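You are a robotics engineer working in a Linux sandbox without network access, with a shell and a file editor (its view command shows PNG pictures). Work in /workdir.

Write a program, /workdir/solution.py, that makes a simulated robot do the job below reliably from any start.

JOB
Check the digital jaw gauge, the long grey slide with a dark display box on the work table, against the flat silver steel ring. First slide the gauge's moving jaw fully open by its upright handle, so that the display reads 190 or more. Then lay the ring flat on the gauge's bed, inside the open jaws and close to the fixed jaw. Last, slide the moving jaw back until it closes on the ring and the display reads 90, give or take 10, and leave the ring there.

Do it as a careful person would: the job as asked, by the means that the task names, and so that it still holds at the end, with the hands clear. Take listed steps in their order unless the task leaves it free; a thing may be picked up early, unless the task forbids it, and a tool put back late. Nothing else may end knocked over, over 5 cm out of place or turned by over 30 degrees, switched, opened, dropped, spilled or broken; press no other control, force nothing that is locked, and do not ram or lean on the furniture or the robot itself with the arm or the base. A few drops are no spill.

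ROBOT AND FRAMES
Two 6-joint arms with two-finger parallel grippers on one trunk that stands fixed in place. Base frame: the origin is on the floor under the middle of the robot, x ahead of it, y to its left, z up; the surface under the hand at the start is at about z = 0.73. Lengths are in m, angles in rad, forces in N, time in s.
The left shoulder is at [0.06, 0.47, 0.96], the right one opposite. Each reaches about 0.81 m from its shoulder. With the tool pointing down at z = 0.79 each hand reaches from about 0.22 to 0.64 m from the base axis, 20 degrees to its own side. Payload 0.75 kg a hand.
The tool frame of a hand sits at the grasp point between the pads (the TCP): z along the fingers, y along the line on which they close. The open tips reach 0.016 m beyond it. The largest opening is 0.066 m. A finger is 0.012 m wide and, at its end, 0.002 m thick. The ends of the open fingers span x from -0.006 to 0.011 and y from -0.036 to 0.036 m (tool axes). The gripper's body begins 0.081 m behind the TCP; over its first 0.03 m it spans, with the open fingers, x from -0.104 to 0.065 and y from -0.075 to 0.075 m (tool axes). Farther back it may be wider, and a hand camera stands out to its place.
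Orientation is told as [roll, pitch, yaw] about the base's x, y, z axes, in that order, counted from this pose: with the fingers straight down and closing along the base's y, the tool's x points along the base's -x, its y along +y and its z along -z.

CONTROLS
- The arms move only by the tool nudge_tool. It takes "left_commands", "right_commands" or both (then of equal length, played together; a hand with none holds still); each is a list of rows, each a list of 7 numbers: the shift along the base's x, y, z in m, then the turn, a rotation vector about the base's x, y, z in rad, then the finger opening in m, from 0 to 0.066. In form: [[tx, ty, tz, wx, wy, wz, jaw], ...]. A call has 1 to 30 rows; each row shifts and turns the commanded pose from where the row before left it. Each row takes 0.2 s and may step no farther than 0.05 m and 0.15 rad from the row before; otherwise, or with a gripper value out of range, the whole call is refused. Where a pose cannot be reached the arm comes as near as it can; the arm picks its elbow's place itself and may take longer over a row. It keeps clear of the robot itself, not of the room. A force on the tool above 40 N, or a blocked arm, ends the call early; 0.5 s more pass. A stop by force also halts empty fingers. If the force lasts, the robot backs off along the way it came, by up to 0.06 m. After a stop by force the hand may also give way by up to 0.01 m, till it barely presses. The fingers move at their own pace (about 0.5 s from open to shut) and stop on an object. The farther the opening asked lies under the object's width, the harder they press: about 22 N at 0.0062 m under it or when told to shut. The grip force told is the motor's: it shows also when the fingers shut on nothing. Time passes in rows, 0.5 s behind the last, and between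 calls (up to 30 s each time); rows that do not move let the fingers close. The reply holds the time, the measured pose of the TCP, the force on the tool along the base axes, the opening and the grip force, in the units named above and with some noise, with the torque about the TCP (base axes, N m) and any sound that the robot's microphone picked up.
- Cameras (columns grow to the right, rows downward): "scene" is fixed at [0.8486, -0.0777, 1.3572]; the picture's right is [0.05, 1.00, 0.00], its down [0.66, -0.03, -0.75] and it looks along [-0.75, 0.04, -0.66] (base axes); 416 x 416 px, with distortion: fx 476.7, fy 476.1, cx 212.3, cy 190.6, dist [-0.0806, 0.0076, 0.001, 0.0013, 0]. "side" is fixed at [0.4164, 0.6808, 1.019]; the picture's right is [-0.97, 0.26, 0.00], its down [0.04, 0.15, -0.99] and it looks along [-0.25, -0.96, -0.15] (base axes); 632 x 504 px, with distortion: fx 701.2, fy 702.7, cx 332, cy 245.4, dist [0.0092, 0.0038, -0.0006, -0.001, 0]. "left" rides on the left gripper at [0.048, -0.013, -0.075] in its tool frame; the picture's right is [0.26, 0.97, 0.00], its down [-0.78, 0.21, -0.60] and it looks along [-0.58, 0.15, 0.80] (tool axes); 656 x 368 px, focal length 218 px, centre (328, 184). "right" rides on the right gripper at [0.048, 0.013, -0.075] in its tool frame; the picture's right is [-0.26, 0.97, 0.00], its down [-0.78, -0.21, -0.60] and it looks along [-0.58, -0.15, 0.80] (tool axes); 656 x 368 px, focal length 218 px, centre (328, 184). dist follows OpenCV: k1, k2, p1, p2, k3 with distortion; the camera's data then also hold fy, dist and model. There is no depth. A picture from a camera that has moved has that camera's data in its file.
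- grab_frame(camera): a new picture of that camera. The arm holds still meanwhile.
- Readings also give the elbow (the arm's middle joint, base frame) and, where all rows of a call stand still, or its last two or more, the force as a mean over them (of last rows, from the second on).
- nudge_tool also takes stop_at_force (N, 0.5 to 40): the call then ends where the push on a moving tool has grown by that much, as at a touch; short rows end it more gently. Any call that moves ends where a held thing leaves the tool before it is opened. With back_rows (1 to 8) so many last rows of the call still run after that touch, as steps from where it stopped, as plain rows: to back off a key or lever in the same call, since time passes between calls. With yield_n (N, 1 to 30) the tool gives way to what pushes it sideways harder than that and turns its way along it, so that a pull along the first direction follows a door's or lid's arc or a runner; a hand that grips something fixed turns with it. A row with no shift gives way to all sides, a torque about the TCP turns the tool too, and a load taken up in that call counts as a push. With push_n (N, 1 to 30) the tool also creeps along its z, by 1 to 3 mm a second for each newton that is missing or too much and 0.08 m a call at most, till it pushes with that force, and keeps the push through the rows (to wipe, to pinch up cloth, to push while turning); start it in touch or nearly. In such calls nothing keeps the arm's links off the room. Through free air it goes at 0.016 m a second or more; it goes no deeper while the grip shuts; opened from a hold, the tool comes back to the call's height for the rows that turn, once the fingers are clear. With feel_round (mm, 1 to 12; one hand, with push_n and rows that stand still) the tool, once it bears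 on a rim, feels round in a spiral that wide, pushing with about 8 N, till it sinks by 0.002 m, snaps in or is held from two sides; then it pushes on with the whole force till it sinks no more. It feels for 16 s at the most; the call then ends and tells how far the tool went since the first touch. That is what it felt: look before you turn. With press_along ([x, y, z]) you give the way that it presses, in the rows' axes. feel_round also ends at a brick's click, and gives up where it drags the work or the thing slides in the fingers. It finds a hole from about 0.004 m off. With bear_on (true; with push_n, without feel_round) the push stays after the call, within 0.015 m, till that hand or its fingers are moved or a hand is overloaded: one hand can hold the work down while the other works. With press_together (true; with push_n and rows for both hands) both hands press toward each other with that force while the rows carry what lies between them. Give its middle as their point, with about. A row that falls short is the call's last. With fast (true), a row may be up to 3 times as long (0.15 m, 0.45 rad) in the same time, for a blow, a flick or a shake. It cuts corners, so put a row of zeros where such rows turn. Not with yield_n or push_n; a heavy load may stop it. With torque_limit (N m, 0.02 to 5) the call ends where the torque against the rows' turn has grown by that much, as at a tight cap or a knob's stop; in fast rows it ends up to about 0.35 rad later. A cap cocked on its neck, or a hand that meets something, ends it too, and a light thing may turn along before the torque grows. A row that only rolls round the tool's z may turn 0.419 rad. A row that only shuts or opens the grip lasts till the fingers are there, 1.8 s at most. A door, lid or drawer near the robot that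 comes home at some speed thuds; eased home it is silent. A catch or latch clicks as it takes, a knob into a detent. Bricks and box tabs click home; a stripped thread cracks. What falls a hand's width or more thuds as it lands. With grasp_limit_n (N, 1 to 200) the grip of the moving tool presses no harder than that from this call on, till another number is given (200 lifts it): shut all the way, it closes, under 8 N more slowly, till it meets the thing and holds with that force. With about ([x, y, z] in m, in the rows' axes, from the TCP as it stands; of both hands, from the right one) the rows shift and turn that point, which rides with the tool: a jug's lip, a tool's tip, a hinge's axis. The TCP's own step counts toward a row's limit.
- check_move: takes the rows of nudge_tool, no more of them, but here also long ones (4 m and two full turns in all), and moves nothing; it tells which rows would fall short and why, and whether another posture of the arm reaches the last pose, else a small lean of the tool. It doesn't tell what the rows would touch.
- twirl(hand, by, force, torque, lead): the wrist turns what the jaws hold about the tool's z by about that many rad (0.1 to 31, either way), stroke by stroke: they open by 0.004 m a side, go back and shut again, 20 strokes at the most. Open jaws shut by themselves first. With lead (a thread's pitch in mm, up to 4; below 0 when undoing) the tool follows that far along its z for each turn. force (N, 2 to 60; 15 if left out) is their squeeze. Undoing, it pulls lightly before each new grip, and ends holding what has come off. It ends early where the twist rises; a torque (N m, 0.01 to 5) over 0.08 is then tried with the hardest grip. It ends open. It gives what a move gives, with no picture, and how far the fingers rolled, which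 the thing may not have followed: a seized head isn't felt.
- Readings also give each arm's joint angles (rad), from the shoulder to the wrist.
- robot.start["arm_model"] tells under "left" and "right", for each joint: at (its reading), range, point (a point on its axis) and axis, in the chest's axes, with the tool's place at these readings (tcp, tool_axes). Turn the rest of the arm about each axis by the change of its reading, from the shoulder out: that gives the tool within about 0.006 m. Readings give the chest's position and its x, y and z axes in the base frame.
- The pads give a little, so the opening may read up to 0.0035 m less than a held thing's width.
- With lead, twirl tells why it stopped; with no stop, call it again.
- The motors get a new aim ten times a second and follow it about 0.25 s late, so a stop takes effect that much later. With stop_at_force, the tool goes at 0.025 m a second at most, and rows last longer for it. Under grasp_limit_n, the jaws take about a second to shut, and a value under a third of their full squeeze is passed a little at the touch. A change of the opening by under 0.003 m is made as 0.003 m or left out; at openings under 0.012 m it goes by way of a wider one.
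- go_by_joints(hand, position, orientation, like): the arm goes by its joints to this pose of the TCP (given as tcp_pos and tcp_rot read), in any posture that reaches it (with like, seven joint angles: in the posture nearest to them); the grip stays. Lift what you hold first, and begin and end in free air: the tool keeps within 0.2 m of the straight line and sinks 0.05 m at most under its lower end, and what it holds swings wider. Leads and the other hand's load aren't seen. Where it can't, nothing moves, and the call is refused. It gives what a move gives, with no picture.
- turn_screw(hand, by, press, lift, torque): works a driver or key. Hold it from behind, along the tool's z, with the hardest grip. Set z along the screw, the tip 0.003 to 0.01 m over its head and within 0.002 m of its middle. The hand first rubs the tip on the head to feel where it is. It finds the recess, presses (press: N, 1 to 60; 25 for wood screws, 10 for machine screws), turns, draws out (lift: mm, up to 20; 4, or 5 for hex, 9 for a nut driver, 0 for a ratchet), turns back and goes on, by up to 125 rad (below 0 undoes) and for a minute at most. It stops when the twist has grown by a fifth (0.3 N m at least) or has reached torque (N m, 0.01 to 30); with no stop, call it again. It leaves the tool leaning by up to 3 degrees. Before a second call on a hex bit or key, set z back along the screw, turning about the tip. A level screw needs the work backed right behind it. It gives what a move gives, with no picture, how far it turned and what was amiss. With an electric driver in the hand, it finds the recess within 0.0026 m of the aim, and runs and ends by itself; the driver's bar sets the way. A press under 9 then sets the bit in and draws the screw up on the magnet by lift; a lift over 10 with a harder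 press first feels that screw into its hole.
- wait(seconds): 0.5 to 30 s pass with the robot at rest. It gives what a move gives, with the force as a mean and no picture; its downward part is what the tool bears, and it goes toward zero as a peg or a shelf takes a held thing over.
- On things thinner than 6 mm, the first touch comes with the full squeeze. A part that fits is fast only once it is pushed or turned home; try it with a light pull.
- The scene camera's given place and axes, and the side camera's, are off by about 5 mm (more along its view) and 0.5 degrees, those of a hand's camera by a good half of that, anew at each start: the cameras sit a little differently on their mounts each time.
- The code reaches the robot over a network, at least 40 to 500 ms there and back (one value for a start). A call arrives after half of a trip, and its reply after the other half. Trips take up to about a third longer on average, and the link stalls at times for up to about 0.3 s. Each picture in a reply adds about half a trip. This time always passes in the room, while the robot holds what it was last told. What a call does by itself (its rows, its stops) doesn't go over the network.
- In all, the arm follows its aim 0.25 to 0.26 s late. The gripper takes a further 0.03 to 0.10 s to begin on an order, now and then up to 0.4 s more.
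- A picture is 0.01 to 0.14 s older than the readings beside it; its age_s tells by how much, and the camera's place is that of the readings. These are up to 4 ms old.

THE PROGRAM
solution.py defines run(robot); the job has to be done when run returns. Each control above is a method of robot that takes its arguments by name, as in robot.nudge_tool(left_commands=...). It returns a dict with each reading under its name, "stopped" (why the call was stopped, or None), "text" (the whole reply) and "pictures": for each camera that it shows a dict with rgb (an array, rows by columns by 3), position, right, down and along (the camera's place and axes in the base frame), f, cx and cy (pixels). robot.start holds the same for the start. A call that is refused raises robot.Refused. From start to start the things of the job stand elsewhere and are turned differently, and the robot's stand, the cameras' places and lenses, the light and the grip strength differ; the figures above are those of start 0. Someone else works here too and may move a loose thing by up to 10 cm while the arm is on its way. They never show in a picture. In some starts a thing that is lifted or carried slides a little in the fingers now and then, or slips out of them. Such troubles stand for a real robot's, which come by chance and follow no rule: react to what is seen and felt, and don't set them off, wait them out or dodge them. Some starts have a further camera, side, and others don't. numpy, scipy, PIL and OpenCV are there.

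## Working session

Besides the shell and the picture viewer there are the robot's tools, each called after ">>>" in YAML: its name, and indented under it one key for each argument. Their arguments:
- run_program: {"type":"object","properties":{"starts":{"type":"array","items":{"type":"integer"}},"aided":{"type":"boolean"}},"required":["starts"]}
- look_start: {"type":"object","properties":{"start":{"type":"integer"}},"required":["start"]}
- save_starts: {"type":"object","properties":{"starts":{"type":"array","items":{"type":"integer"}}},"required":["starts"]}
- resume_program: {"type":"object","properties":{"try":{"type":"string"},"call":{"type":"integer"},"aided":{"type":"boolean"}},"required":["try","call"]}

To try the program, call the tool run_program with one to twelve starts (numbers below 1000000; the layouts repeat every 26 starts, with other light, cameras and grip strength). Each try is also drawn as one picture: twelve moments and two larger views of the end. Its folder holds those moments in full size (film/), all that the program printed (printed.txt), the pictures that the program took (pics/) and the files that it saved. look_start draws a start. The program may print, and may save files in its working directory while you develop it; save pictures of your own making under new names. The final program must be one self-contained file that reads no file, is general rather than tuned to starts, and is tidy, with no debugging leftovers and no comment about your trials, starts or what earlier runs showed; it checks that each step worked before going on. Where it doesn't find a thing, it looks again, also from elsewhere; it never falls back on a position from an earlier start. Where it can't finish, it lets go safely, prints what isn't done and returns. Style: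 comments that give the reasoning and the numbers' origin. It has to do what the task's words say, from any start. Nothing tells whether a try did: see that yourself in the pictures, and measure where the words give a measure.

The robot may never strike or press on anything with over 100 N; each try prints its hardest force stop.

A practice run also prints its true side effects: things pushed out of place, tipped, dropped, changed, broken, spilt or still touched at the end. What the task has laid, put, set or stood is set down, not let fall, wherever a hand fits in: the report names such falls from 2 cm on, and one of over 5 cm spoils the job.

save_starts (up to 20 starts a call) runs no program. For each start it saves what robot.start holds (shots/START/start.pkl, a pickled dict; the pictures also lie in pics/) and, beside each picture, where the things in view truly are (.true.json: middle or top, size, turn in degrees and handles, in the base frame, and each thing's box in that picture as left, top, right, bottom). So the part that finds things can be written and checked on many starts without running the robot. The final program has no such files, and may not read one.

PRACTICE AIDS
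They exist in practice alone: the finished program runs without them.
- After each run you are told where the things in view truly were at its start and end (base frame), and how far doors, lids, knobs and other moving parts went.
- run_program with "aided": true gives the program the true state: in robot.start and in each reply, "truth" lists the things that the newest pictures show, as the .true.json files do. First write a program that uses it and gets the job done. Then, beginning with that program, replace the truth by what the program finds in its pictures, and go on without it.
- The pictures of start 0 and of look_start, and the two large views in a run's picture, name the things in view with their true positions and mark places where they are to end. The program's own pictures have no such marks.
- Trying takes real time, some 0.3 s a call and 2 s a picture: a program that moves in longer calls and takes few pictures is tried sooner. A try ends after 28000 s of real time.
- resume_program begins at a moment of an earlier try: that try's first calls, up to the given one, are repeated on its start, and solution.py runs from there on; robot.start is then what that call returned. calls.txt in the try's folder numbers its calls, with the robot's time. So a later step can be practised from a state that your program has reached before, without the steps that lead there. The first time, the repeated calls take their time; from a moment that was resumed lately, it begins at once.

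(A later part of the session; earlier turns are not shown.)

```bash
cd /workdir; cat dev/p1_vision.py
```

```text
"""Check the jaw gauge against the ring: open the jaw, lay the ring on the bed, close the jaw.

The arms are soft and their readings are degrees off, so nothing is done blind: the outlines of
the gauge and the ring are fitted to the pictures, and that tells where each hand truly is.
Lengths are in m and angles in rad.
"""
from collections import namedtuple
from contextlib import suppress

import cv2
import numpy as np
from scipy.ndimage import maximum_filter
from scipy.spatial.transform import Rotation

UP = np.array([0.0, 0.0, 1.0])
TABLE = 0.73  # height of the work table, from the task

# The gauge, measured in pictures. Its frame: origin on the bed at the middle of the fixed jaw's
# face, u the way the jaw opens, v towards the display box, z up. Boxes are (u0, u1, v0, v1, z0, z1).
BED_HEIGHT = 0.022
BED = (-0.023, 0.2745, -0.055, 0.0545, -BED_HEIGHT, 0.0)
FIXED_JAW = (-0.0238, 0.0, -0.0395, 0.0395, 0.0, 0.0475)
MOVING_JAW = (0.0008, 0.0248, -0.0395, 0.0395, 0.0, 0.0475)  # with the jaws shut
DISPLAY_BOX = (-0.0238, 0.1045, 0.056, 0.0995, -BED_HEIGHT, 0.063)
DISPLAY = (0.0154, 0.0856, 0.064, 0.092, 0.0644, 0.0644)
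RULER = (-0.0095, 0.2107, -0.055, -0.041, 0.0, 0.0)
KNOB_U, KNOB_RADIUS, KNOB_Z, STEM_RADIUS = 0.0174, 0.0133, (0.069, 0.083), 0.0058
FULL_GAP = 0.2  # the slide's travel; the display shows the gap in mm

# The ring: 90 mm across, as the task has it; bore and height measured in pictures.
RING_OUTER, RING_INNER, RING_HEIGHT = 0.045, 0.025, 0.018
RING_CHAMFER = 0.0004  # so much smaller its top face looks
RING_MASS = 0.62  # kg, for that volume of steel

# A finger in the tool frame, y counted outwards from half the opening: the corners of its
# outline as the hand's camera sees it, and two convex bodies that cover the whole of it.
FINGER_OUTLINE = np.array([[0.0158, 0.017, -0.02], [0.0084, 0.0005, 0.0163],
                           [-0.0015, 0.0003, 0.016], [-0.0201, 0.0053, -0.035]])
FINGER_BODIES = (
    np.vstack([FINGER_OUTLINE[1:3], [[0.019, 0.024, -0.036], [0.02, 0.003, -0.04],
                                     [-0.03, 0.008, -0.062], [-0.03, 0.025, -0.062]]]),
    np.array([[x, y, z] for y in (0.003, 0.026) for x, z in (
        (0.018, -0.036), (0.029, -0.047), (0.028, -0.058), (0.018, -0.075),
        (-0.025, -0.065), (-0.025, -0.09))]))


# ---------------------------------------------------------------------------------- geometry

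def unit(v):
    return v / np.maximum(np.linalg.norm(v, axis=-1, keepdims=True), 1e-12)


def bearing(v):
    return np.arctan2(v[..., 1], v[..., 0])


def turn(vector):
    return Rotation.from_rotvec(vector).as_matrix()


def turn_vector(matrix):
    return Rotation.from_matrix(matrix).as_rotvec()


def tipped(normal):
    """The least turn that takes the vertical to this normal."""
    return turn(unit(np.cross(UP, normal)) * np.arccos(np.clip(normal[2], -1, 1)))


class Pose(namedtuple("Pose", "p R")):
    """A place and three axes (the columns of R)."""

    def out(self, points):
        return np.asarray(points) @ self.R.T + self.p

    def into(self, points):
        return (np.asarray(points) - self.p) @ self.R

    def times(self, other):
        return Pose(self.out(other.p), self.R @ other.R)

    def inverse(self):
        return Pose(-self.p @ self.R, self.R.T)

    def shifted(self, by):
        return Pose(self.p + by, self.R)

    def apart(self, other):
        """Distance and angle to another pose."""
        return np.linalg.norm(self.p - other.p), np.linalg.norm(turn_vector(self.R.T @ other.R))


# ---------------------------------------------------------------------------------- outlines
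# An outline is an array with a row for each point on an edge: place (3), direction (3), tone
# (+1 if the edge is brighter on its left, -1 if darker, 0 if unknown, as on bare metal) and
# whether it slides with the moving jaw.

Solid = namedtuple("Solid", "foot z0 z1 tone slides")  # an upright prism on a convex foot


def block(box, tone, u=0.0, slides=0):
    u0, u1, v0, v1, z0, z1 = box
    return Solid(np.array([[u0, v0], [u1, v0], [u1, v1], [u0, v1]]) + [u, 0], z0, z1, tone, slides)


def circle(radius, count):
    angles = (np.arange(count) + 0.5) * 2 * np.pi / count
    return radius * np.c_[np.cos(angles), np.sin(angles), np.zeros(count)]


def gauge_solids(gap):
    """The gauge's parts; with no gap given, only those that stand still."""
    solids = [block(BED, 0), block(FIXED_JAW, 0), block(DISPLAY_BOX, -1)]
    if gap is not None:
        middle = [gap + KNOB_U, 0]
        solids += [block(MOVING_JAW, 0, gap, 1),
                   Solid(circle(1.02 * KNOB_RADIUS, 16)[:, :2] + middle, *KNOB_Z, -1, 1),
                   Solid(circle(1.08 * STEM_RADIUS, 8)[:, :2] + middle, MOVING_JAW[5], KNOB_Z[0], -1, 1)]
    return solids


def faces(solid):
    """Outward normals and offsets of the sides, the top and the bottom."""
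    way = unit(np.roll(solid.foot, -1, 0) - solid.foot)
    sides = np.c_[way[:, 1], -way[:, 0], np.zeros(len(way))]
    return np.vstack([sides, UP, -UP]), np.r_[(sides[:, :2] * solid.foot).sum(1), solid.z1, -solid.z0]


def hidden(points, eye, solids):
    """Which points lie behind the solids. These are taken 1 mm smaller, to spare their own edges."""
    behind = np.zeros(len(points), bool)
    for solid in solids:
        normals, offsets = faces(solid)
        a, b = points @ normals.T - offsets + 0.001, normals @ eye - offsets + 0.001
        with np.errstate(all="ignore"):
            t = a / (a - b)
        enter = np.where(a > 0, np.where(b < a, t, np.inf), 0).max(1)
        behind |= enter < np.where((a <= 0) & (b > 0), t, 1).min(1)
    return behind


def edge(a, b, tone, slides=0, step=0.004):
    count = max(1, round(np.linalg.norm(b - a) / step))
    along = (np.arange(count)[:, None] + 0.5) / count
    return np.hstack([a + along * (b - a), np.tile(np.r_[unit(b - a), tone, slides], (count, 1))])


def top_edges(solid, step=0.004):
    corners = np.c_[solid.foot, np.full(len(solid.foot), solid.z1)]
    return [edge(a, b, solid.tone, solid.slides, step) for a, b in zip(corners, np.roll(corners, -1, 0))]


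def solid_edges(solid, eye):
    """A solid's silhouette; on metal also the edges between faces, which shine differently."""
    normals, offsets = faces(solid)
    front, n = normals @ eye > offsets, len(solid.foot)
    low, high = (np.c_[solid.foot, np.full(n, z)] for z in (solid.z0, solid.z1))
    edges = []
    for i in range(n):
        j = (i + 1) % n
        for a, b, left, right in ((high[i], high[j], n, i), (low[i], low[j], i, n + 1), (low[j], high[j], i, j)):
            if front[left] != front[right] or (front[left] and solid.tone == 0):
                edges.append(edge(a, b, solid.tone if front[left] else -solid.tone, solid.slides))
    return edges


def placed(outline, pose):
    return np.hstack([pose.out(outline[:, :3]), outline[:, 3:6] @ pose.R.T, outline[:, 6:]])


def gauge_outline(gauge, gap, eye):
    """The edges of the gauge that can be seen from eye."""
    eye, solids = gauge.into(eye), gauge_solids(gap)
    outline = np.vstack([e for s in solids for e in solid_edges(s, eye)]
                        + top_edges(block(DISPLAY, 1)) + top_edges(block(RULER, 1)))
    return placed(outline[~hidden(outline[:, :3], eye, solids)], gauge)


def round_edge(radius, z, tone, count):
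    points = circle(radius, count)
    return np.hstack([points + z * UP, unit(np.cross(UP, points)), np.tile([tone, 0], (count, 1))])


def ring_outline(ring, eye, tone):
    """The ring's edges seen from eye; its frame lies in the middle of its top face.

    Against the table the top is the brighter (tone 1); against the bed it may be either (0).
    """
    eye = ring.into(eye)
    outer, inner = round_edge(RING_OUTER, -RING_HEIGHT, 0, 32), round_edge(RING_INNER, -RING_HEIGHT, 0, 20)
    # The lower edges show where the outer wall faces the eye, and through the bore.
    facing = (unit(outer[:, :2]) * (eye - outer[:, :3])[:, :2]).sum(1) > 0.15 * eye[2]
    at_top = inner[:, :3] + (eye - inner[:, :3]) * RING_HEIGHT / (eye[2] + RING_HEIGHT)
    through = np.linalg.norm(at_top[:, :2], axis=1) < RING_INNER - 0.003
    return placed(np.vstack([round_edge(RING_OUTER - RING_CHAMFER, 0, tone, 72),
                             round_edge(RING_INNER, 0, -tone, 56), outer[facing], inner[through]]), ring)


def ring_solid(ring):
    return Solid((circle(RING_OUTER + 0.004, 16) + ring.p)[:, :2], ring.p[2] - RING_HEIGHT, ring.p[2], 0, 0)


def finger_points(points, opening, side):
    return (points + [0, opening / 2, 0]) * [1, side, 1]


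def finger_outline(opening):
    edges = []
    for side in (1, -1):
        corners = finger_points(FINGER_OUTLINE, opening, side)
        edges += [edge(a, b, -side, step=0.002) for a, b in zip(corners, corners[1:])]
    return np.vstack(edges)


# ---------------------------------------------------------------------------------- pictures

def camera_pose(picture):
    axes = np.array([picture[k] for k in ("right", "down", "along")], float).T
    return Pose(np.array(picture["position"], float), Rotation.from_matrix(axes).as_matrix())


def slopes_of(tone, blur):
    """The tone's gradient, scaled so that on an edge it equals the edge's contrast."""
    down, right = np.gradient(cv2.GaussianBlur(tone, (0, 0), blur))
    return np.stack([right, down], -1) * np.float32(2.5 * np.hypot(blur, 0.8))


def edginess(slope, normal, tone):
    """1 on a clear edge of this direction and tone, about 0 on plain or random ground.

    A contrast of 7 % counts half: more than grain, less than metal against metal.
    """
    across = slope[..., 0] * normal[..., 0] + slope[..., 1] * normal[..., 1]
    total = slope[..., 0] ** 2 + slope[..., 1] ** 2
    score = (2 * across ** 2 - total) / (total + 0.07 ** 2)
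    return np.where(across * tone < 0, -0.5 * np.abs(score), score)


class View:
    """A picture, the pose of its camera, and a mask of the pixels that nothing known covers."""

    def __init__(self, picture, pose):
        self.pose, self.dist = pose, picture.get("dist")
        self.focal = np.array([picture["f"], picture.get("fy", picture["f"])])
        self.centre = np.array([picture["cx"], picture["cy"]]) - 0.5
        # Logarithms make contrast independent of the light; blue against red lifts steel off wood.
        log = np.log(picture["rgb"].astype(np.float32) + 20)
        self.tone = log.mean(2) + 0.8 * (log[..., 2] - log[..., 0])
        self.slopes = {blur: slopes_of(self.tone, blur) for blur in (0.9, 1.5, 2.5)}
        self.clear = np.zeros(self.tone.shape, np.uint8)
        self.clear[3:-3, 3:-3] = 1

    def project(self, points):
        q = self.pose.into(points)
        xy = q[..., :2] / np.maximum(q[..., 2:], 1e-3)
        if self.dist is not None:
            k1, k2, p1, p2, k3 = self.dist
            x, y = xy[..., 0], xy[..., 1]
            r = np.minimum(x * x + y * y, 1.0)
            radial = 1 + r * (k1 + r * (k2 + r * k3))
            xy = np.stack([x * radial + 2 * p1 * x * y + p2 * (r + 2 * x * x),
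                           y * radial + 2 * p2 * x * y + p1 * (r + 2 * y * y)], -1)
        return np.where(q[..., 2:] > 0.005, np.clip(xy * self.focal + self.centre, -9e3, 9e3), -1e4)

    def index(self, pixels):
        height, width = self.clear.shape
        return (np.clip(pixels[..., 1] + 0.5, 0, height - 1).astype(int),
                np.clip(pixels[..., 0] + 0.5, 0, width - 1).astype(int))

    def shows(self, points):
        return self.clear[self.index(self.project(points))] > 0

    def normals(self, points, ways):
        along = unit(self.project(points + 1e-4 * ways) - self.project(points))
        return np.stack([along[..., 1], -along[..., 0]], -1)

    def cover(self, points):
        """Leaves out the pixels of a convex body, and 5 more round it."""
        pixels = self.project(points)
        pixels = pixels[pixels[:, 0] > -1e4]
        if len(pixels) > 2:
            hull = cv2.convexHull(pixels.round().astype(np.int32))
            cv2.fillConvexPoly(self.clear, hull, 0)
            cv2.polylines(self.clear, [hull], True, 0, 10)

    def sample(self, image, pixels):
        pixels = pixels.astype(np.float32)
        return cv2.remap(image, pixels[..., 0], pixels[..., 1], cv2.INTER_LINEAR, borderMode=cv2.BORDER_REPLICATE)

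    def match(self, points, ways, tones, reach):
        """For each point: pixel, normal, distance to the best edge across it, and that edge's worth."""
        pixels, normals = self.project(points), self.normals(points, ways)
        offsets = np.arange(-reach, reach + 0.1, 0.5)
        at = pixels[:, None] + offsets[:, None] * normals[:, None]
        slope, tones = self.sample(self.slopes[0.9], at), tones[:, None]
        across = (slope * normals[:, None]).sum(-1)
        strength = np.where(tones == 0, np.abs(across), across * tones)
        worth = np.clip(edginess(slope, normals[:, None], tones), 0, 1) * self.clear[self.index(at)]
        worth[:, 1:-1] *= (strength[:, 1:-1] >= strength[:, :-2]) & (strength[:, 1:-1] > strength[:, 2:])
        worth[:, [0, -1]] = 0
        merit = worth * np.sqrt(np.clip(strength, 0, 0.6)) * np.exp(-(offsets / reach) ** 2)
        i, k = np.arange(len(points)), np.clip(merit.argmax(1), 1, len(offsets) - 2)
        a, b, c = strength[i, k - 1], strength[i, k], strength[i, k + 1]
        between = np.clip(0.5 * (c - a) / np.maximum(2 * b - a - c, 1e-6), -0.5, 0.5)
        return pixels, normals, offsets[k] + 0.5 * between, worth[i, k]


# motion: how the outline had to be moved; slide: how far its sliding part had to go besides;
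# hits: for each point in view, how well it lies on an edge (0 to 1).
Fit = namedtuple("Fit", "motion slide hits")


def fit(view, outline, pivot, doubt, slide_way=np.zeros(3)):
    """Lays an outline on a picture's edges.

    doubt holds the standard deviations of the shift (3), the turn about pivot (3) and the slide.
    Random trials within it find the right basin; least squares on the edges then finishes.
    """
    doubt = np.maximum(doubt, 1e-6)
    random = np.random.default_rng(0)
    few = outline[::max(1, len(outline) // 150)]
    normals = view.normals(few[:, :3], few[:, 3:6])

    def moved(rows, x):
        points = rows[:, :3] - pivot + x[:, 6, None, None] * rows[:, 7:] * slide_way
        return points @ turn(x[:, 3:6]).transpose(0, 2, 1) + pivot + x[:, None, :3]

    def scores(x, blur):
        at = view.index(view.project(moved(few, x)))
        score = edginess(view.slopes[blur][at], normals, few[:, 6]) * view.clear[at]
        return score.mean(1) - 0.003 * ((x / doubt) ** 2).sum(1)

    trials = random.normal(size=(3000, 7)) * doubt
    trials = trials[np.argsort(-scores(trials, 2.5))[:40]]
    for share, blur in ((0.3, 2.5), (0.15, 1.5), (0.07, 1.5)):
        near = trials[:, None] + random.normal(size=(len(trials), 30, 7)) * doubt * share
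        near[:, 0] = trials
        score = scores(near.reshape(-1, 7), blur).reshape(len(trials), -1)
        order = np.argsort(-score.max(1))[:len(trials) // 2]
        trials = near[order, score[order].argmax(1)]

    best, best_merit = None, -np.inf
    for x in np.vstack([trials, np.zeros(7)]):
        for reach in (7, 5, 4, 3, 2.5, 2.5):  # pixels
            points = moved(outline, x + np.vstack([np.zeros(7), 1e-5 * np.eye(7)]))
            pixels, across, miss, worth = view.match(
                points[0], outline[:, 3:6] @ turn(x[3:6]).T, outline[:, 6], reach)
            rates = ((view.project(points[1:]) - pixels) * across).sum(-1).T / 1e-5
            step = np.zeros(7)
            for _ in range(3):
                # Neighbouring points err together, so each counts as if 2 pixels uncertain.
                weight = worth / (1 + ((miss - rates @ step) / (0.35 * reach)) ** 2) / 2.0 ** 2
                firmness = rates.T @ (weight[:, None] * rates) + np.diag(doubt ** -2)
                step = np.linalg.solve(firmness, rates.T @ (weight * miss) - x / doubt ** 2)
            x = x + step
        # An edge is hit within 1.5 pixels or, from close by, within the 1 mm that it is rounded off.
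        slack = np.maximum(1.5, 0.001 * view.focal[0] / np.linalg.norm(points[0] - view.pose.p, axis=1))
        hits = np.where(view.shows(points[0]), worth * np.exp(-((miss - rates @ step) / slack) ** 2), np.nan)
        merit = np.nansum(hits - 0.25) - 0.5 * ((x / doubt) ** 2).sum()
        if merit > best_merit:
            motion = Pose(pivot + x[:3] - turn(x[3:6]) @ pivot, turn(x[3:6]))
            best, best_merit = Fit(motion, x[6], hits), merit
    return best


def quality(hits, least):
    """The share of an outline that lies on edges; with fewer than least points in view it falls."""
    return np.nansum(hits) / max(np.isfinite(hits).sum(), least)


def sweep(view, outline, height, yaws, count):
    """Tries a level outline all over the table, in views from above; gives the best poses."""
    cell, pad = 0.003, 110
    xs, ys = np.arange(0.05, 0.85, cell), np.arange(-0.8, 0.8, cell)  # all that the arms can reach
    x, y = np.meshgrid(xs, ys)
    levels, level_of = np.unique(outline[:, 2], return_inverse=True)
    plans = []
    for z in levels:
        pixels = view.project(np.stack([x, y, np.full(x.shape, height + z)], -1))
        plans.append(slopes_of(view.sample(view.tone, pixels), 1.0) * view.clear[view.index(pixels)][..., None])
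    # Points of one straight edge share their map of scores.
    _, firsts, kind_of = np.unique(outline[:, 2:7].round(6), axis=0, return_index=True, return_inverse=True)
    best, best_yaw = np.full(x.shape, -np.inf), np.zeros(x.shape)
    for yaw in yaws:
        rows = placed(outline, Pose(np.zeros(3), turn(yaw * UP)))
        total = np.zeros(x.shape, np.float32)
        for kind, first in enumerate(firsts):
            left = np.cross(UP, rows[first, 3:6]).astype(np.float32)
            score = np.pad(edginess(plans[level_of[first]], left, np.float32(rows[first, 6])), pad)
            for i, j in (rows[kind_of.ravel() == kind, :2] / cell).round().astype(int) + pad:
                total += score[j:j + len(ys), i:i + len(xs)]
        best_yaw[total > best] = yaw
        best = np.maximum(best, total)
    peaks = np.argwhere((best == maximum_filter(best, 15)) & (best > 0))
    peaks = sorted(peaks, key=lambda at: -best[tuple(at)])[:count]
    return [Pose(np.array([xs[i], ys[j], height]), turn(best_yaw[j, i] * UP)) for j, i in peaks]


def find_gauge(view):
    """The gauge anywhere in a view, as (quality, pose). It stands level on the table."""
    marks = np.vstack([e for box in (BED, DISPLAY) for e in top_edges(block(box, 1), 0.012)]
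                      + top_edges(block(DISPLAY_BOX[:5] + DISPLAY[5:], -1), 0.02))
    best = 0.0, None
    for pose in sweep(view, marks, TABLE + BED_HEIGHT, np.radians(np.arange(0, 360, 4)), 4):
        found = fit(view, gauge_outline(pose, None, view.pose.p), pose.out([0.1, 0.03, 0]),
                    np.array([0.006, 0.006, 0.006, 0.015, 0.015, 0.04, 0]))
        if quality(found.hits, 150) > best[0]:
            p, axes = found.motion.times(pose)
            best = quality(found.hits, 150), Pose(np.r_[p[:2], pose.p[2]], turn(bearing(axes[:, 0]) * UP))
    return best


def find_gap(view, gauge):
    """The opening of the jaws at which the moving jaw best meets a view's edges, as (quality, gap)."""
    def worth(gap):
        rows = gauge_outline(gauge, gap, view.pose.p)
        rows = rows[rows[:, 7] > 0]
        at = view.index(view.project(rows[:, :3]))
        normals = view.normals(rows[:, :3], rows[:, 3:6])
        return np.mean(edginess(view.slopes[0.9][at], normals, rows[:, 6]) * view.clear[at])

    return max((worth(gap), gap) for gap in np.arange(0, FULL_GAP + 0.001, 0.002))


def lies_on_bed(ring, gauge):
    """Whether the ring is level, within 6 degrees, and at the bed's height, within 6 mm."""
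    u, v, z = gauge.into(ring.p)
    return BED[0] < u < BED[1] and BED[2] < v < BED[3] and abs(z - RING_HEIGHT) < 0.006 and ring.R[2, 2] > np.cos(0.1)


def settled(ring, gauge, eye):
    """A ring that is seen about level on the display box, the bed or the table lies exactly so.

    A picture tells the way to it far better than the distance, so it is moved along the line of sight.
    """
    for u0, u1, v0, v1, _, top in (DISPLAY_BOX, BED, (-9, 9, -9, 9, -9, -BED_HEIGHT)):
        height = gauge.p[2] + top + RING_HEIGHT
        place = eye + (ring.p - eye) * (height - eye[2]) / (ring.p[2] - eye[2])
        u, v, _ = gauge.into(place)
        if u0 < u < u1 and v0 < v < v1 and abs(ring.p[2] - height) < 0.015 and ring.R[2, 2] > np.cos(0.1):
            return Pose(place, np.eye(3))
    return ring


def fit_ring(view, ring, gauge, gap, shift, tilt):
    """The ring near a given pose, as (quality, pose); shift and tilt tell how far off that may be."""
    u, v, z = gauge.into(ring.p)
    over_bed = BED[0] < u < BED[1] + RING_OUTER and abs(v) < BED[3] + RING_OUTER and z > 0.005
    outline = ring_outline(ring, view.pose.p, 0 if over_bed else 1)
    behind = hidden(gauge.into(outline[:, :3]), gauge.into(view.pose.p), gauge_solids(gap))
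    if behind.mean() > 0.7:
        return 0.0, ring
    found = fit(view, outline[~behind], ring.p, np.r_[shift * np.ones(3), tilt, tilt, 0, 0])
    hits = np.full(len(outline), np.nan)
    hits[~behind] = found.hits
    p, axes = found.motion.times(ring)
    # Other round things match one circle, so the worse of the top's two counts.
    return min(quality(hits[:72], 40), quality(hits[72:128], 28)), Pose(p, tipped(axes[:, 2]))


def find_ring(view, gauge, gap):
    """The ring anywhere on the table or the bed, or fallen onto the display box, as (quality, pose)."""
    marks = np.vstack([round_edge(RING_OUTER, 0, 1, 24), round_edge(RING_INNER, 0, -1, 24)])
    guesses = sweep(view, marks, TABLE + RING_HEIGHT, [0.0], 4)
    # On the gauge it shows little contrast and the jaws hide a part, so all places there are tried.
    places = [(u, v, 0) for v in (0, -0.02, -0.04) for u in np.arange(RING_OUTER, gap - RING_OUTER + 0.012, 0.018)]
    places += [(u, v, DISPLAY_BOX[5]) for v in (0.066, 0.086) for u in np.arange(*DISPLAY_BOX[:2], 0.018)]
    guesses += [Pose(gauge.out(place) + RING_HEIGHT * UP, np.eye(3)) for place in places]
    best = 0.0, None
    for guess in guesses:
        best = max(best, fit_ring(view, guess, gauge, gap, 0.005, 0.06), key=lambda found: found[0])
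        if best[0] > 0.75:  # nothing else comes near that
            break
    return best
```

```bash
cd /workdir; cat dev/p2_arm.py
```

```text
# ---------------------------------------------------------------------------------- arms

FULLY_OPEN = 0.066
HAND_DOWN = np.diag([-1.0, 1.0, -1.0])  # the tool's axes at roll, pitch and yaw 0
TCP = np.zeros(3)

# A joint comes to rest short of its aim: by DROOP under the arm's own weight, by FRICTION against
# the way it last turned, and by GIVE for each N m of load. Measured as aim less reading, from the
# shoulder to the wrist; each arm refines the first two as it moves.
DROOP = np.array([0, -20, 3, 0, -7, 0]) / 1000
FRICTION = np.array([3, 21, 8, 3, 3, 4]) / 1000
GIVE = np.array([0, 1 / 180, 1 / 150, 0, 0, 0])

# The ring is near the payload. With it the shoulder can hold the arm anywhere, but raises it only
# up to a moment of 1.23 kg m (measured, with the masses in Arm.moment): about 0.52 m out.
LIFT_LIMIT = 1.21


class Setback(Exception):
    """A step did not work out."""


def hand_axes(yaw, lean):
    """Tool axes with the fingers leaning out of the vertical, about the line on which they close."""
    return Rotation.from_euler("yz", np.stack([-lean, yaw], -1)).as_matrix() @ HAND_DOWN


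def difference(a, b):
    """The shift and the turn that take pose b to pose a."""
    return np.concatenate([a.p - b.p, turn_vector(a.R @ b.R.swapaxes(-1, -2))], -1)


class Arm:
    """One arm. Its poses are true ones: the readings plus joint offsets found with its camera."""

    def __init__(self, robot, name, both):
        self.robot, self.name, self.both = robot, name, both
        start, model = robot.start, robot.start["arm_model"][name]
        chest = Pose(np.array(start["chest position"]), turn(turn_vector(np.array(start["chest axes"]).T)))
        self.joints = [j for j, (low, high) in enumerate(model["range"]) if high > low]
        self.at, self.limits, axes, points = (np.array(model[key])[self.joints]
                                              for key in ("at", "range", "axis", "point"))
        self.axes, self.points = unit(axes @ chest.R.T), chest.out(points)
        self.tool = chest.times(Pose(np.array(model["tcp"]), turn(turn_vector(np.array(model["tool_axes"]).T))))
        self.offsets, self.angles_when_seen = np.zeros(6), None
        self.droop, self.friction, self.way = DROOP, FRICTION, np.zeros(6)
        self.opening, self.lift_limit, self.shunned = FULLY_OPEN, LIFT_LIMIT, []
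        self.load = None  # the ring's middle in the tool frame, while it hangs from the hand
        self.read(start)
        # The commanded pose is not told. It is summed up from the rows, and a guess after a stop.
        self.aim, self.aim_is_guess = self.forward(self.angles + DROOP / 2)[0], True

        picture = start["pictures"][name]
        self.given_mount = self.mount = self.pose.inverse().times(camera_pose(picture))
        self.brightest, self.mount_quality = 0, 0.0
        self.find_mount(picture)

    def find_mount(self, picture):
        """The camera sits some mm off its given place; the outline of the fully open fingers tells where.

        They are black, and dark or coloured things behind them mislead. So each pixel is taken
        at its brightest, over all colours and pictures, until the whole outline shows.
        """
        if self.mount_quality > 0.9 or self.width < FULLY_OPEN - 0.001:
            return
        self.brightest = np.maximum(self.brightest, picture["rgb"].max(2, keepdims=True))
        view = View({**picture, "rgb": self.brightest.repeat(3, 2)}, self.given_mount)
        found = fit(view, finger_outline(FULLY_OPEN), view.pose.p,
                    np.array([0.003, 0.003, 0.004, 0.007, 0.007, 0.007, 0]))
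        self.mount_quality = quality(found.hits, 40)
        if self.mount_quality > 0.45:
            self.mount = found.motion.inverse().times(self.given_mount)
        dbg("mount", self.name, "q %.2f" % self.mount_quality, mm(self.mount.p - self.given_mount.p))  # DBG

    def forward(self, angles):
        """The tool's pose at these joint angles (one set or rows of them), and its Jacobian."""
        R, t, axes, points = np.broadcast_to(np.eye(3), angles.shape[:-1] + (3, 3)), 0, [], []
        for axis, point, change in zip(self.axes, self.points, (angles - self.at).T):
            axes.append(R @ axis)
            points.append(R @ point + t)
            R = R @ turn(np.multiply.outer(change, axis))
            t = points[-1] - R @ point
        p = R @ self.tool.p + t
        rates = [np.concatenate([np.cross(axis, p - point), axis], -1) for axis, point in zip(axes, points)]
        return Pose(p, R @ self.tool.R), np.stack(rates, -1)

    def solve(self, pose, angles=None):
        """Joint angles for a pose (or rows of them) by Newton's method, and whether they reach it."""
        if angles is None:
            # Begin at the model's posture, swung round to face the pose and rolled to its yaw.
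            swing = bearing(pose.p - self.points[0]) - bearing(self.tool.p - self.points[0])
            roll = bearing(pose.R[..., 1]) - bearing(self.tool.R[:, 1]) - swing
            angles = self.at + self.axes[:, 2] * np.stack([swing, *[0 * swing] * 4, roll], -1)
        for _ in range(25):
            now, rates = self.forward(angles)
            miss = difference(pose, now)
            if np.abs(miss).max() < 1e-6:
                break
            back = rates.swapaxes(-1, -2)
            step = np.linalg.solve(back @ rates + 1e-5 * np.eye(6), back @ miss[..., None])[..., 0]
            angles = angles + step / np.maximum(1, np.abs(step).max(-1, keepdims=True) / 0.3)
        return (angles + np.pi) % (2 * np.pi) - np.pi, np.abs(miss).max(-1) < 1e-4

    def strain(self, poses, load=None):
        """What it costs to take these poses: about 1 where it gets awkward, endless out of reach.

        Near a straight elbow or wrist, joint friction reads as forces that trip the robot's stop.
        With a load given, the shoulder must also be able to raise it.
        Postures like one in which the arm has had a setback are shunned.
        """
        angles, reached = self.solve(poses)
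        excess = -np.inf if load is None else self.moment(angles, load) - self.lift_limit
        cost = np.exp(np.minimum(excess / 0.02 + 4.2, 9))  # 1 with 0.085 kg m to spare
        angles = angles - self.offsets
        room = np.minimum(angles - self.limits[:, 0], self.limits[:, 1] - angles).min(-1)
        cost += (np.exp((0.7 - angles[..., 2]) / 0.15) + np.exp((0.45 - angles[..., 4]) / 0.15)
                 + np.exp((0.2 - room) / 0.08) + 0.2 * angles[..., 3] ** 2)
        cost += sum(3 * np.exp(-((angles - at) ** 2).sum(-1) / 0.4 ** 2) for at in self.shunned)
        return np.where(reached, cost, np.inf)

    def moment(self, angles, load):
        """The moment on the shoulder in kg m, with the ring at load in the tool frame.

        The arm is reckoned as 0.85 kg at the elbow and 1.32 kg at 0.13 m behind the TCP.
        """
        pose, rates = self.forward(angles)
        outwards = (np.cross(rates[..., None, 3:, 1], UP) @ pose.R)[..., 0, :]
        lever = -rates[..., 2, 1]
        return (0.85 * (lever + rates[..., 2, 2]) + 1.32 * (lever - 0.13 * outwards[..., 2])
                + RING_MASS * (lever + outwards @ load))

    def bearable(self, path):
        """The path with the load kept farther out wherever the shoulder could not raise it."""
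        path, shoulder = path.copy(), self.angles[1]
        for angles in path:
            if angles[1] < shoulder:
                rates = self.forward(angles)[1]
                outwards = np.linalg.solve(rates, np.r_[np.cross(rates[3:, 1], UP), 0, 0, 0])
                farther = angles + outwards * (shoulder - angles[1]) / outwards[1]
                if self.moment(farther, self.load) > self.lift_limit:
                    angles[:] = farther
            shoulder = angles[1]
        return path

    @property
    def pose(self):
        return self.forward(self.angles + self.offsets)[0]

    def read(self, reply):
        axes = Rotation.from_euler("xyz", reply[self.name + "_tcp_rot"]).as_matrix() @ HAND_DOWN
        self.angles = self.solve(Pose(np.array(reply[self.name + "_tcp_pos"]), axes),
                                 np.array(reply[self.name + "_joint angles"])[self.joints])[0]
        self.width = reply[self.name + "_width"]
        self.force = np.linalg.norm(reply[self.name + "_wrist_force"])

    def take(self, reply):
        """Takes in the reply to a move; one that has ended early is a setback."""
        for arm in self.both:
            arm.read(reply)
            if reply["stopped"]:  # then the robot aims both hands at about where they are
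                arm.aim, arm.aim_is_guess, arm.way = arm.forward(arm.angles)[0], True, np.zeros(6)
        if "out of reach" in reply["text"]:  # the rows from there on were left out
            self.aim, self.aim_is_guess = self.likely_aim(), True
        if reply["stopped"] or "out of reach" in reply["text"]:
            raise Setback(reply["stopped"] or f"the {self.name} arm has fallen short")

    def send(self, rows):
        for first in range(0, len(rows), 30):  # so many rows fit in a call
            commands = [[*map(float, row), self.opening] for row in rows[first:first + 30]]
            try:
                reply = self.robot.nudge_tool(**{self.name + "_commands": commands})
            except self.robot.Refused as refusal:
                raise Setback(refusal) from refusal
            for row in np.array(commands):
                self.aim = Pose(self.aim.p + row[:3], turn(row[3:6]) @ self.aim.R)
            self.take(reply)

    def likely_aim(self):
        return self.forward(self.angles + self.lag(self.angles, self.way))[0]

    def fix_aim(self):
        """Makes the guess true by commanding it outright. Only for a hand in free air."""
        aim, like = self.likely_aim(), np.zeros(7)
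        like[self.joints] = self.angles
        orientation = Rotation.from_matrix(aim.R @ HAND_DOWN).as_euler("xyz")
        with suppress(self.robot.Refused):
            reply = self.robot.go_by_joints(hand=self.name, position=aim.p.tolist(),
                                            orientation=orientation.tolist(), like=like.tolist())
            self.aim, self.aim_is_guess = aim, False
            self.take(reply)

    def set_opening(self, opening):
        """Moves the fingers, with the arm aimed at where it is: then it neither scrapes nor springs off."""
        self.way = np.zeros(6)
        self.follow(self.angles[None], False)
        self.opening = opening
        self.send(np.zeros((2, 6)))

    def lag(self, angles, way):
        """By how much the joints stay short of their aim, having last turned this way."""
        weight = 0 if self.load is None else 9.81 * RING_MASS
        return self.droop + way * self.friction + GIVE * weight * self.forward(angles)[1][2]

    def follow(self, path, learn):
        """Takes the joints through rows of readings, aiming past them by their lag.

        Tells how far the hand has stayed from the path's end; a turn of 0.01 counts as 1 mm.
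        """
        if self.load is not None:
            path = self.bearable(path)
        at, way, last, rows = self.angles, self.way, self.aim, []
        for angles in path:
            turns = np.abs(angles - at) > 0.001
            at, way = np.where(turns, angles, at), np.where(turns, np.sign(angles - at), way)
            aim = self.forward(angles + self.lag(angles, way))[0]
            row, last = difference(aim, last), aim
            # A row may be 0.05 m and 0.15 rad long.
            parts = 1 + int(max(np.linalg.norm(row[:3]) / 0.048, np.linalg.norm(row[3:]) / 0.145))
            rows += parts * [row / parts]
        reversed_, self.way = way * self.way < 0, way
        try:
            self.send(rows + [np.zeros(6)])
        except Setback:
            if learn:  # in free air the posture is to blame
                self.shunned.append(self.angles)
            raise
        short = path[-1] - self.angles
        dbg("   follow", self.name, len(rows), "way", way.astype(int), "short", mm(short), "fric", mm(self.friction), "droop", mm(self.droop), "err", mm(difference(self.forward(path[-1])[0], self.forward(self.angles)[0])), learn)  # DBG
        if learn and self.aim_is_guess:
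            self.aim = self.likely_aim()
        elif learn:
            # Where a joint has turned about, half of what it fell short is put down to friction.
            # Under load the joints come to rest less evenly, so less is learnt from one move.
            short = np.clip(short, -0.02, 0.02) * (1 if self.load is None else 0.4)
            friction = np.clip(self.friction + reversed_ * way * short / 2, 0.5 * FRICTION, 2 * FRICTION)
            droop = self.droop + short - way * (friction - self.friction)
            # More than that is no droop but a touch, and aiming farther would only press harder.
            self.droop, self.friction = np.clip(droop, DROOP - 0.03, DROOP + 0.03), friction
        distance, angle = self.forward(self.angles)[0].apart(self.forward(path[-1])[0])
        return max(distance, angle / 10)

    def within_reach(self, pose):
        """The pose, drawn in towards the shoulder until the elbow is bent by 0.5 or as much as now."""
        shifts = np.arange(0, 0.15, 0.002)[:, None] * unit((self.points[0] - pose.p) * [1, 1, 0])
        angles, reached = self.solve(Pose(pose.p + shifts, np.tile(pose.R, (len(shifts), 1, 1))))
        bent = angles[:, 2] >= min(0.5 + max(self.offsets[2], 0), self.angles[2] + self.offsets[2])
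        return pose.shifted(shifts[np.argmax(reached & bent)])

    def line(self, first, goal, step, about):
        """Rows of joint angles that take the tool's point about straight from first to goal."""
        start = self.forward(first)[0]
        last, reached = self.solve(goal)
        if not reached:
            raise Setback(f"the {self.name} arm cannot reach")
        # The hand turns the way that the wrist's range allows, which may be the long way round.
        spin = (last - first)[[0, 5]] @ self.axes[[0, 5], 2] * UP
        rest = turn_vector(turn(-spin) @ goal.R @ start.R.T)
        shift = goal.out(about) - start.out(about)
        count = 1 + int(max(np.linalg.norm(shift), np.linalg.norm(spin + rest) / 5) / step)
        share = np.arange(1, count + 1)[:, None] / count
        axes = turn(share * spin) @ turn(share * rest) @ start.R
        poses = Pose(start.out(about) + share * shift - axes @ about, axes)
        return self.solve(poses, first + share * (last - first))[0]

    def go(self, goal, step, within=0.008, about=TCP, touching=False):
        """Takes the tool's point about along a straight line, by step a row, to within so much of goal.

        A hand that is touching something is not corrected, as that would only press harder.
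        """
        path = self.line(self.angles + self.offsets, goal, step, about) - self.offsets
        miss = self.follow(path, not touching)
        for _ in range(0 if touching else 3):
            if miss > within:
                miss = self.follow(path[-1:], True)

    def look(self):
        """A new picture from the hand, with the fingers left out."""
        picture = self.robot.grab_frame(camera=self.name)["pictures"][self.name]
        self.find_mount(picture)
        self.angles = self.solve(camera_pose(picture).times(self.given_mount.inverse()), self.angles)[0]
        pose = self.pose
        view = View(picture, pose.times(self.mount))
        for body in FINGER_BODIES:
            for side in (1, -1):
                view.cover(pose.out(finger_points(body, self.width, side)))
        return view

    def doubt(self):
        """How far the pose may be off, as a share of what the task gives: it grows with each move."""
        if self.angles_when_seen is None:
            return 1.0
        return min(1.0, 0.3 + np.abs(self.angles - self.angles_when_seen).max())

    def correct(self, camera):
        """Takes up where the hand's camera has been seen to be."""
        true = camera.times(self.mount.inverse())
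        weights = np.array([1, 1, 1, 0.2, 0.2, 0.2])
        for _ in range(3):
            pose, rates = self.forward(self.angles + self.offsets)
            rates = weights[:, None] * rates
            # Damped, lest a small error in a nearly straight arm be taken for a large offset.
            self.offsets = self.offsets + np.linalg.solve(
                rates.T @ rates + 0.03 ** 2 * np.eye(6), rates.T @ (weights * difference(true, pose)))
        self.angles_when_seen = self.angles
```

```bash
cd /workdir; cat dev/p3_plan.py
```

```text
# ---------------------------------------------------------------------------------- grips

SLAB = (-0.5, 0.177, -1, 1, 0.773, 0.833)  # the plate under the arms, base frame; it overhangs the table
# Other work stands round the gauge, up to 0.135 m tall. Only its own strip of the table is clear.
SURROUNDINGS = ((-1, -0.07, -1, 1, -1, 0.113), (0.36, 1, -1, 1, -1, 0.113), (-1, 1, -1, -0.16, -1, 0.113))
SAFE_HEIGHT = 0.93  # of the TCP: 0.05 m between the fingertips and all that
PAD = np.array([0.003, 0.0, 0.007])  # tool frame: the middle of the part of the pads that grips the ring
RING_OPENING = 0.045  # leaves 12 mm on each side of the ring's wall
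# Gauge frame: clear table behind the display box and beside the open jaw, each near one shoulder.
HAVENS = np.array([[0.03, 0.175, 0.0], [0.24, 0.135, 0.0]])
CARRY_HEIGHT = DISPLAY_BOX[5] + 0.02  # of the ring's underside over the bed
UNWORKABLE = 25.0  # the cost of a grip that sinks some 15 mm into a thing


def hand_points(opening):
    """Points all over the fingers and the front of the gripper's body, at most 0.02 m apart."""
    blade = FINGER_BODIES[0]
    finger = np.vstack([np.unique((blade[:, None] + blade).reshape(-1, 3) / 2, axis=0), FINGER_BODIES[1]])
    x, y = np.meshgrid(np.linspace(-0.104, 0.065, 10), np.linspace(-0.075, 0.075, 9))
    body = np.stack([x.ravel(), y.ravel(), np.full(x.size, -0.081)], -1)
    return np.vstack([finger_points(finger, opening, 1), finger_points(finger, opening, -1), body])


def crowding(poses, opening, gauge, gap, knob):
    """What it costs that the hand comes near things: 3 for a touch, 0.4 for 16 mm of air."""
    def cost(points, box):
        low, high = np.reshape(box, (3, 2)).T
        beyond = np.maximum(low - points, points - high)
        distance = np.linalg.norm(np.maximum(beyond, 0), axis=-1) + np.minimum(beyond.max(-1), 0)
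        return 3 * np.exp(-distance.min(-1) / 0.008)

    points = poses.p[:, None] + hand_points(opening) @ poses.R.swapaxes(-1, -2)
    local = gauge.into(points)
    by_jaw = local - np.multiply.outer(gap, [1, 0, 0])[..., None, :]
    # The fingertips may come down on the bed, so its top is taken 10 mm lower.
    fixed = (BED[:5] + (-0.01,), FIXED_JAW, DISPLAY_BOX) + SURROUNDINGS
    handle = (KNOB_U - KNOB_RADIUS, KNOB_U + KNOB_RADIUS, -KNOB_RADIUS, KNOB_RADIUS, 0, KNOB_Z[1])
    # The robot refuses to go near its own plate, so that counts threefold.
    return (3 * cost(points, SLAB) + sum(cost(local, box) for box in fixed) + cost(by_jaw, MOVING_JAW)
            + (cost(by_jaw, handle) if knob else 0))


def backed(pose, by):
    """The pose drawn back along the fingers; what they point at stays in the camera's view."""
    return Pose(pose.p - np.asarray(by)[..., None] * pose.R[..., 2], pose.R)


def aloft(pose):
    """The pose drawn back to the safe height."""
    return backed(pose, np.maximum(0, SAFE_HEIGHT - pose.p[..., 2]) / -pose.R[..., 2, 2])


def knob_grip(gauge, gap, axes):
    knob = gauge.out(np.multiply.outer(gap, [1, 0, 0]) + [KNOB_U, 0, np.mean(KNOB_Z)])
    return Pose(knob - PAD[0] * axes[..., 0], axes)


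def ring_grip(ring, axes, side):
    """One finger in the bore and one outside, with the ring towards side (+1 or -1) of the tool's y.

    The ring is wider than the hand opens. It hangs by the lever that the pads have on its wall,
    so the tips go down to 0.5 mm above its underside.
    """
    p = -side * (RING_OUTER + RING_INNER) / 2 * axes[..., 1] - axes @ PAD
    p[..., 2] = 0.0005 - RING_HEIGHT - (axes[..., 2, :] @ FINGER_OUTLINE[1:3].T).min(-1)
    return Pose(ring.out(p), ring.R @ axes)


def plan_stroke(arms, gauge, gap, goal):
    """The arm and the tool's axes for sliding the jaw, and the gap to which that grip can take it.

    The ends of the slide may lie at the edge of reach, so the fingers lean outwards,
    and where that is not enough, the other hand takes over on the way.
    """
    yaw, lean = (a.ravel() for a in np.meshgrid(np.radians(range(-100, 101, 10)), np.radians(range(0, 51, 5))))
    gaps = np.linspace(gap, goal, 7)
    axes, all_gaps = np.repeat(hand_axes(yaw, lean), len(gaps), 0), np.tile(gaps, len(yaw))
    grips = knob_grip(gauge, all_gaps, axes)
    shared = (crowding(grips, FULLY_OPEN, gauge, all_gaps, False) + (np.repeat(lean, len(gaps)) / 0.7) ** 2
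              + 0.3 * (axes[:, :, 0] @ gauge.R[:, 0]) ** 2)  # pads that face along the slide need no friction
    costs = np.concatenate([shared + arm.strain(grips) + 0.2 * arm.strain(aloft(grips)) for arm in arms])
    costs = costs.reshape(-1, len(gaps))
    up_to = np.maximum.accumulate(costs, 1)
    onwards = np.maximum.accumulate(costs[:, ::-1], 1)[:, ::-1]
    totals = up_to.min(0) + onwards.min(0)  # of two strokes, by the gap at which they meet
    totals[[0, -1]] = np.inf, up_to[:, -1].min()
    end = totals.argmin()
    if totals[end] > UNWORKABLE:
        raise Setback("the handle is out of reach")
    best = up_to[:, end].argmin()
    dbg("stroke", arms[best // len(yaw)].name, "yaw %.0f lean %.0f" % (np.degrees(yaw[best % len(yaw)]), np.degrees(lean[best % len(yaw)])), "to %.3f" % gaps[end], costs[best].round(1), totals.round(1))  # DBG
    return arms[best // len(yaw)], axes[best % len(yaw) * len(gaps)], gaps[end]


# pick and place: the tool's axes in the ring's frame; to: where the ring goes; lifted: else it is slid.
Move = namedtuple("Move", "cost arm side pick place to lifted")


def plan_ring(arms, gauge, gap, ring, goal, haven):
    """For stops from the ring to haven: the best slides to them, and the best carries on to goal.

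    The ring is round, so the hand may turn it on the way; only the lean of the fingers has to stay.
    """
    yaw, lean = np.meshgrid(np.radians(range(-180, 180, 10)), np.radians(range(-25, 26, 5)))
    axes = hand_axes(yaw.ravel(), lean.ravel())
    leaning = (lean.ravel() / 0.3) ** 2
    picks, places = np.nonzero(lean.reshape(-1, 1) == lean.ravel())
    way = (gauge.out(haven) - ring.p) * [1, 1, 0]
    stops = [ring.shifted(share * way) for share in np.linspace(0, 1, max(2, 1 + int(np.linalg.norm(way) / 0.03)))]

    carries, slides = [[] for _ in stops], [[] for _ in stops]
    for side in (1, -1):
        grips = [ring_grip(at, axes, side) for at in stops + [goal]]
        raised = [grip.shifted((goal.p[2] + CARRY_HEIGHT - at.p[2]) * UP) for grip, at in zip(grips, stops + [goal])]
        near = [sum(crowding(backed(grip, by), RING_OPENING, gauge, gap, True) for by in (0, 0.03)) for grip in grips]
        # From the top of the display box the ring needs next to no raising.
        load = None if ring.p[2] > goal.p[2] + 0.04 else [0, -side * (RING_OUTER + RING_INNER) / 2, 0]
        for arm in arms:
            gripping = [cost + arm.strain(grip) + 0.2 * arm.strain(aloft(grip)) for cost, grip in zip(near, grips)]
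            placing = gripping[-1] + 0.3 * arm.strain(raised[-1])
            rolls = [arm.solve(grip)[0][:, 5] for grip in grips]
            for k, stop in enumerate(stops):
                costs = np.max(gripping[:k + 1], 0) + leaning
                a = costs.argmin()
                slides[k].append(Move(costs[a], arm, side, axes[a], axes[a], stop, False))

                lifting = gripping[k] + leaning + np.maximum(arm.strain(grips[k], load), arm.strain(raised[k], load))
                costs = lifting[picks] + placing[places] + 0.5 * (rolls[k][picks] - rolls[-1][places]) ** 2
                a = costs.argmin()
                carries[k].append(Move(costs[a], arm, side, axes[picks[a]], axes[places[a]], goal, True))
    return [[min(moves, key=lambda move: move.cost) for moves in kind] for kind in (slides, carries)]


def next_move(arms, gauge, gap, ring, goal, toll):
    """The best next move of the ring on its way to goal.

    Where it lies too far out to be lifted, it is first slid over the table towards a haven.
    That is worth while only where it eases the carry by more than its own cost and a toll.
    """
    options = []
    if lies_on_bed(ring, gauge):
        slides, _ = plan_ring(arms, gauge, gap, ring, goal, gauge.into(goal.p))
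        options.append((0, slides[-1]))
    elif ring.p[2] > TABLE + RING_HEIGHT + 0.005:  # it has fallen onto something
        _, carries = plan_ring(arms, gauge, gap, ring, goal, gauge.into(ring.p))
        options.append((0, carries[0]))
    else:
        for haven in HAVENS:
            slides, carries = plan_ring(arms, gauge, gap, ring, goal, haven)
            options.append((carries[0].cost, carries[0]))
            # Where no carry is any good yet, the longest slide is the best.
            options += [(toll + 0.7 * slide.cost + 0.3 * k + min(carry.cost, UNWORKABLE - 5 - k), slide)
                        for k, (slide, carry) in enumerate(zip(slides, carries)) if k]
    for c, o in options: dbg("option %.1f own %.1f" % (c, o.cost), o.arm.name, o.side, o.lifted, mm(gauge.into(o.to.p)), "lean %.0f yaw %.0f -> %.0f" % tuple(np.degrees([np.arcsin(o.pick[2, 0]), np.arctan2(-o.pick[0, 1], o.pick[1, 1]), np.arctan2(-o.place[0, 1], o.place[1, 1])])))  # DBG
    options = [(cost, move) for cost, move in options if move.cost < UNWORKABLE]
    if not options:
        raise Setback("there is no room to grip the ring")
    return min(options, key=lambda option: option[0])[1]
```

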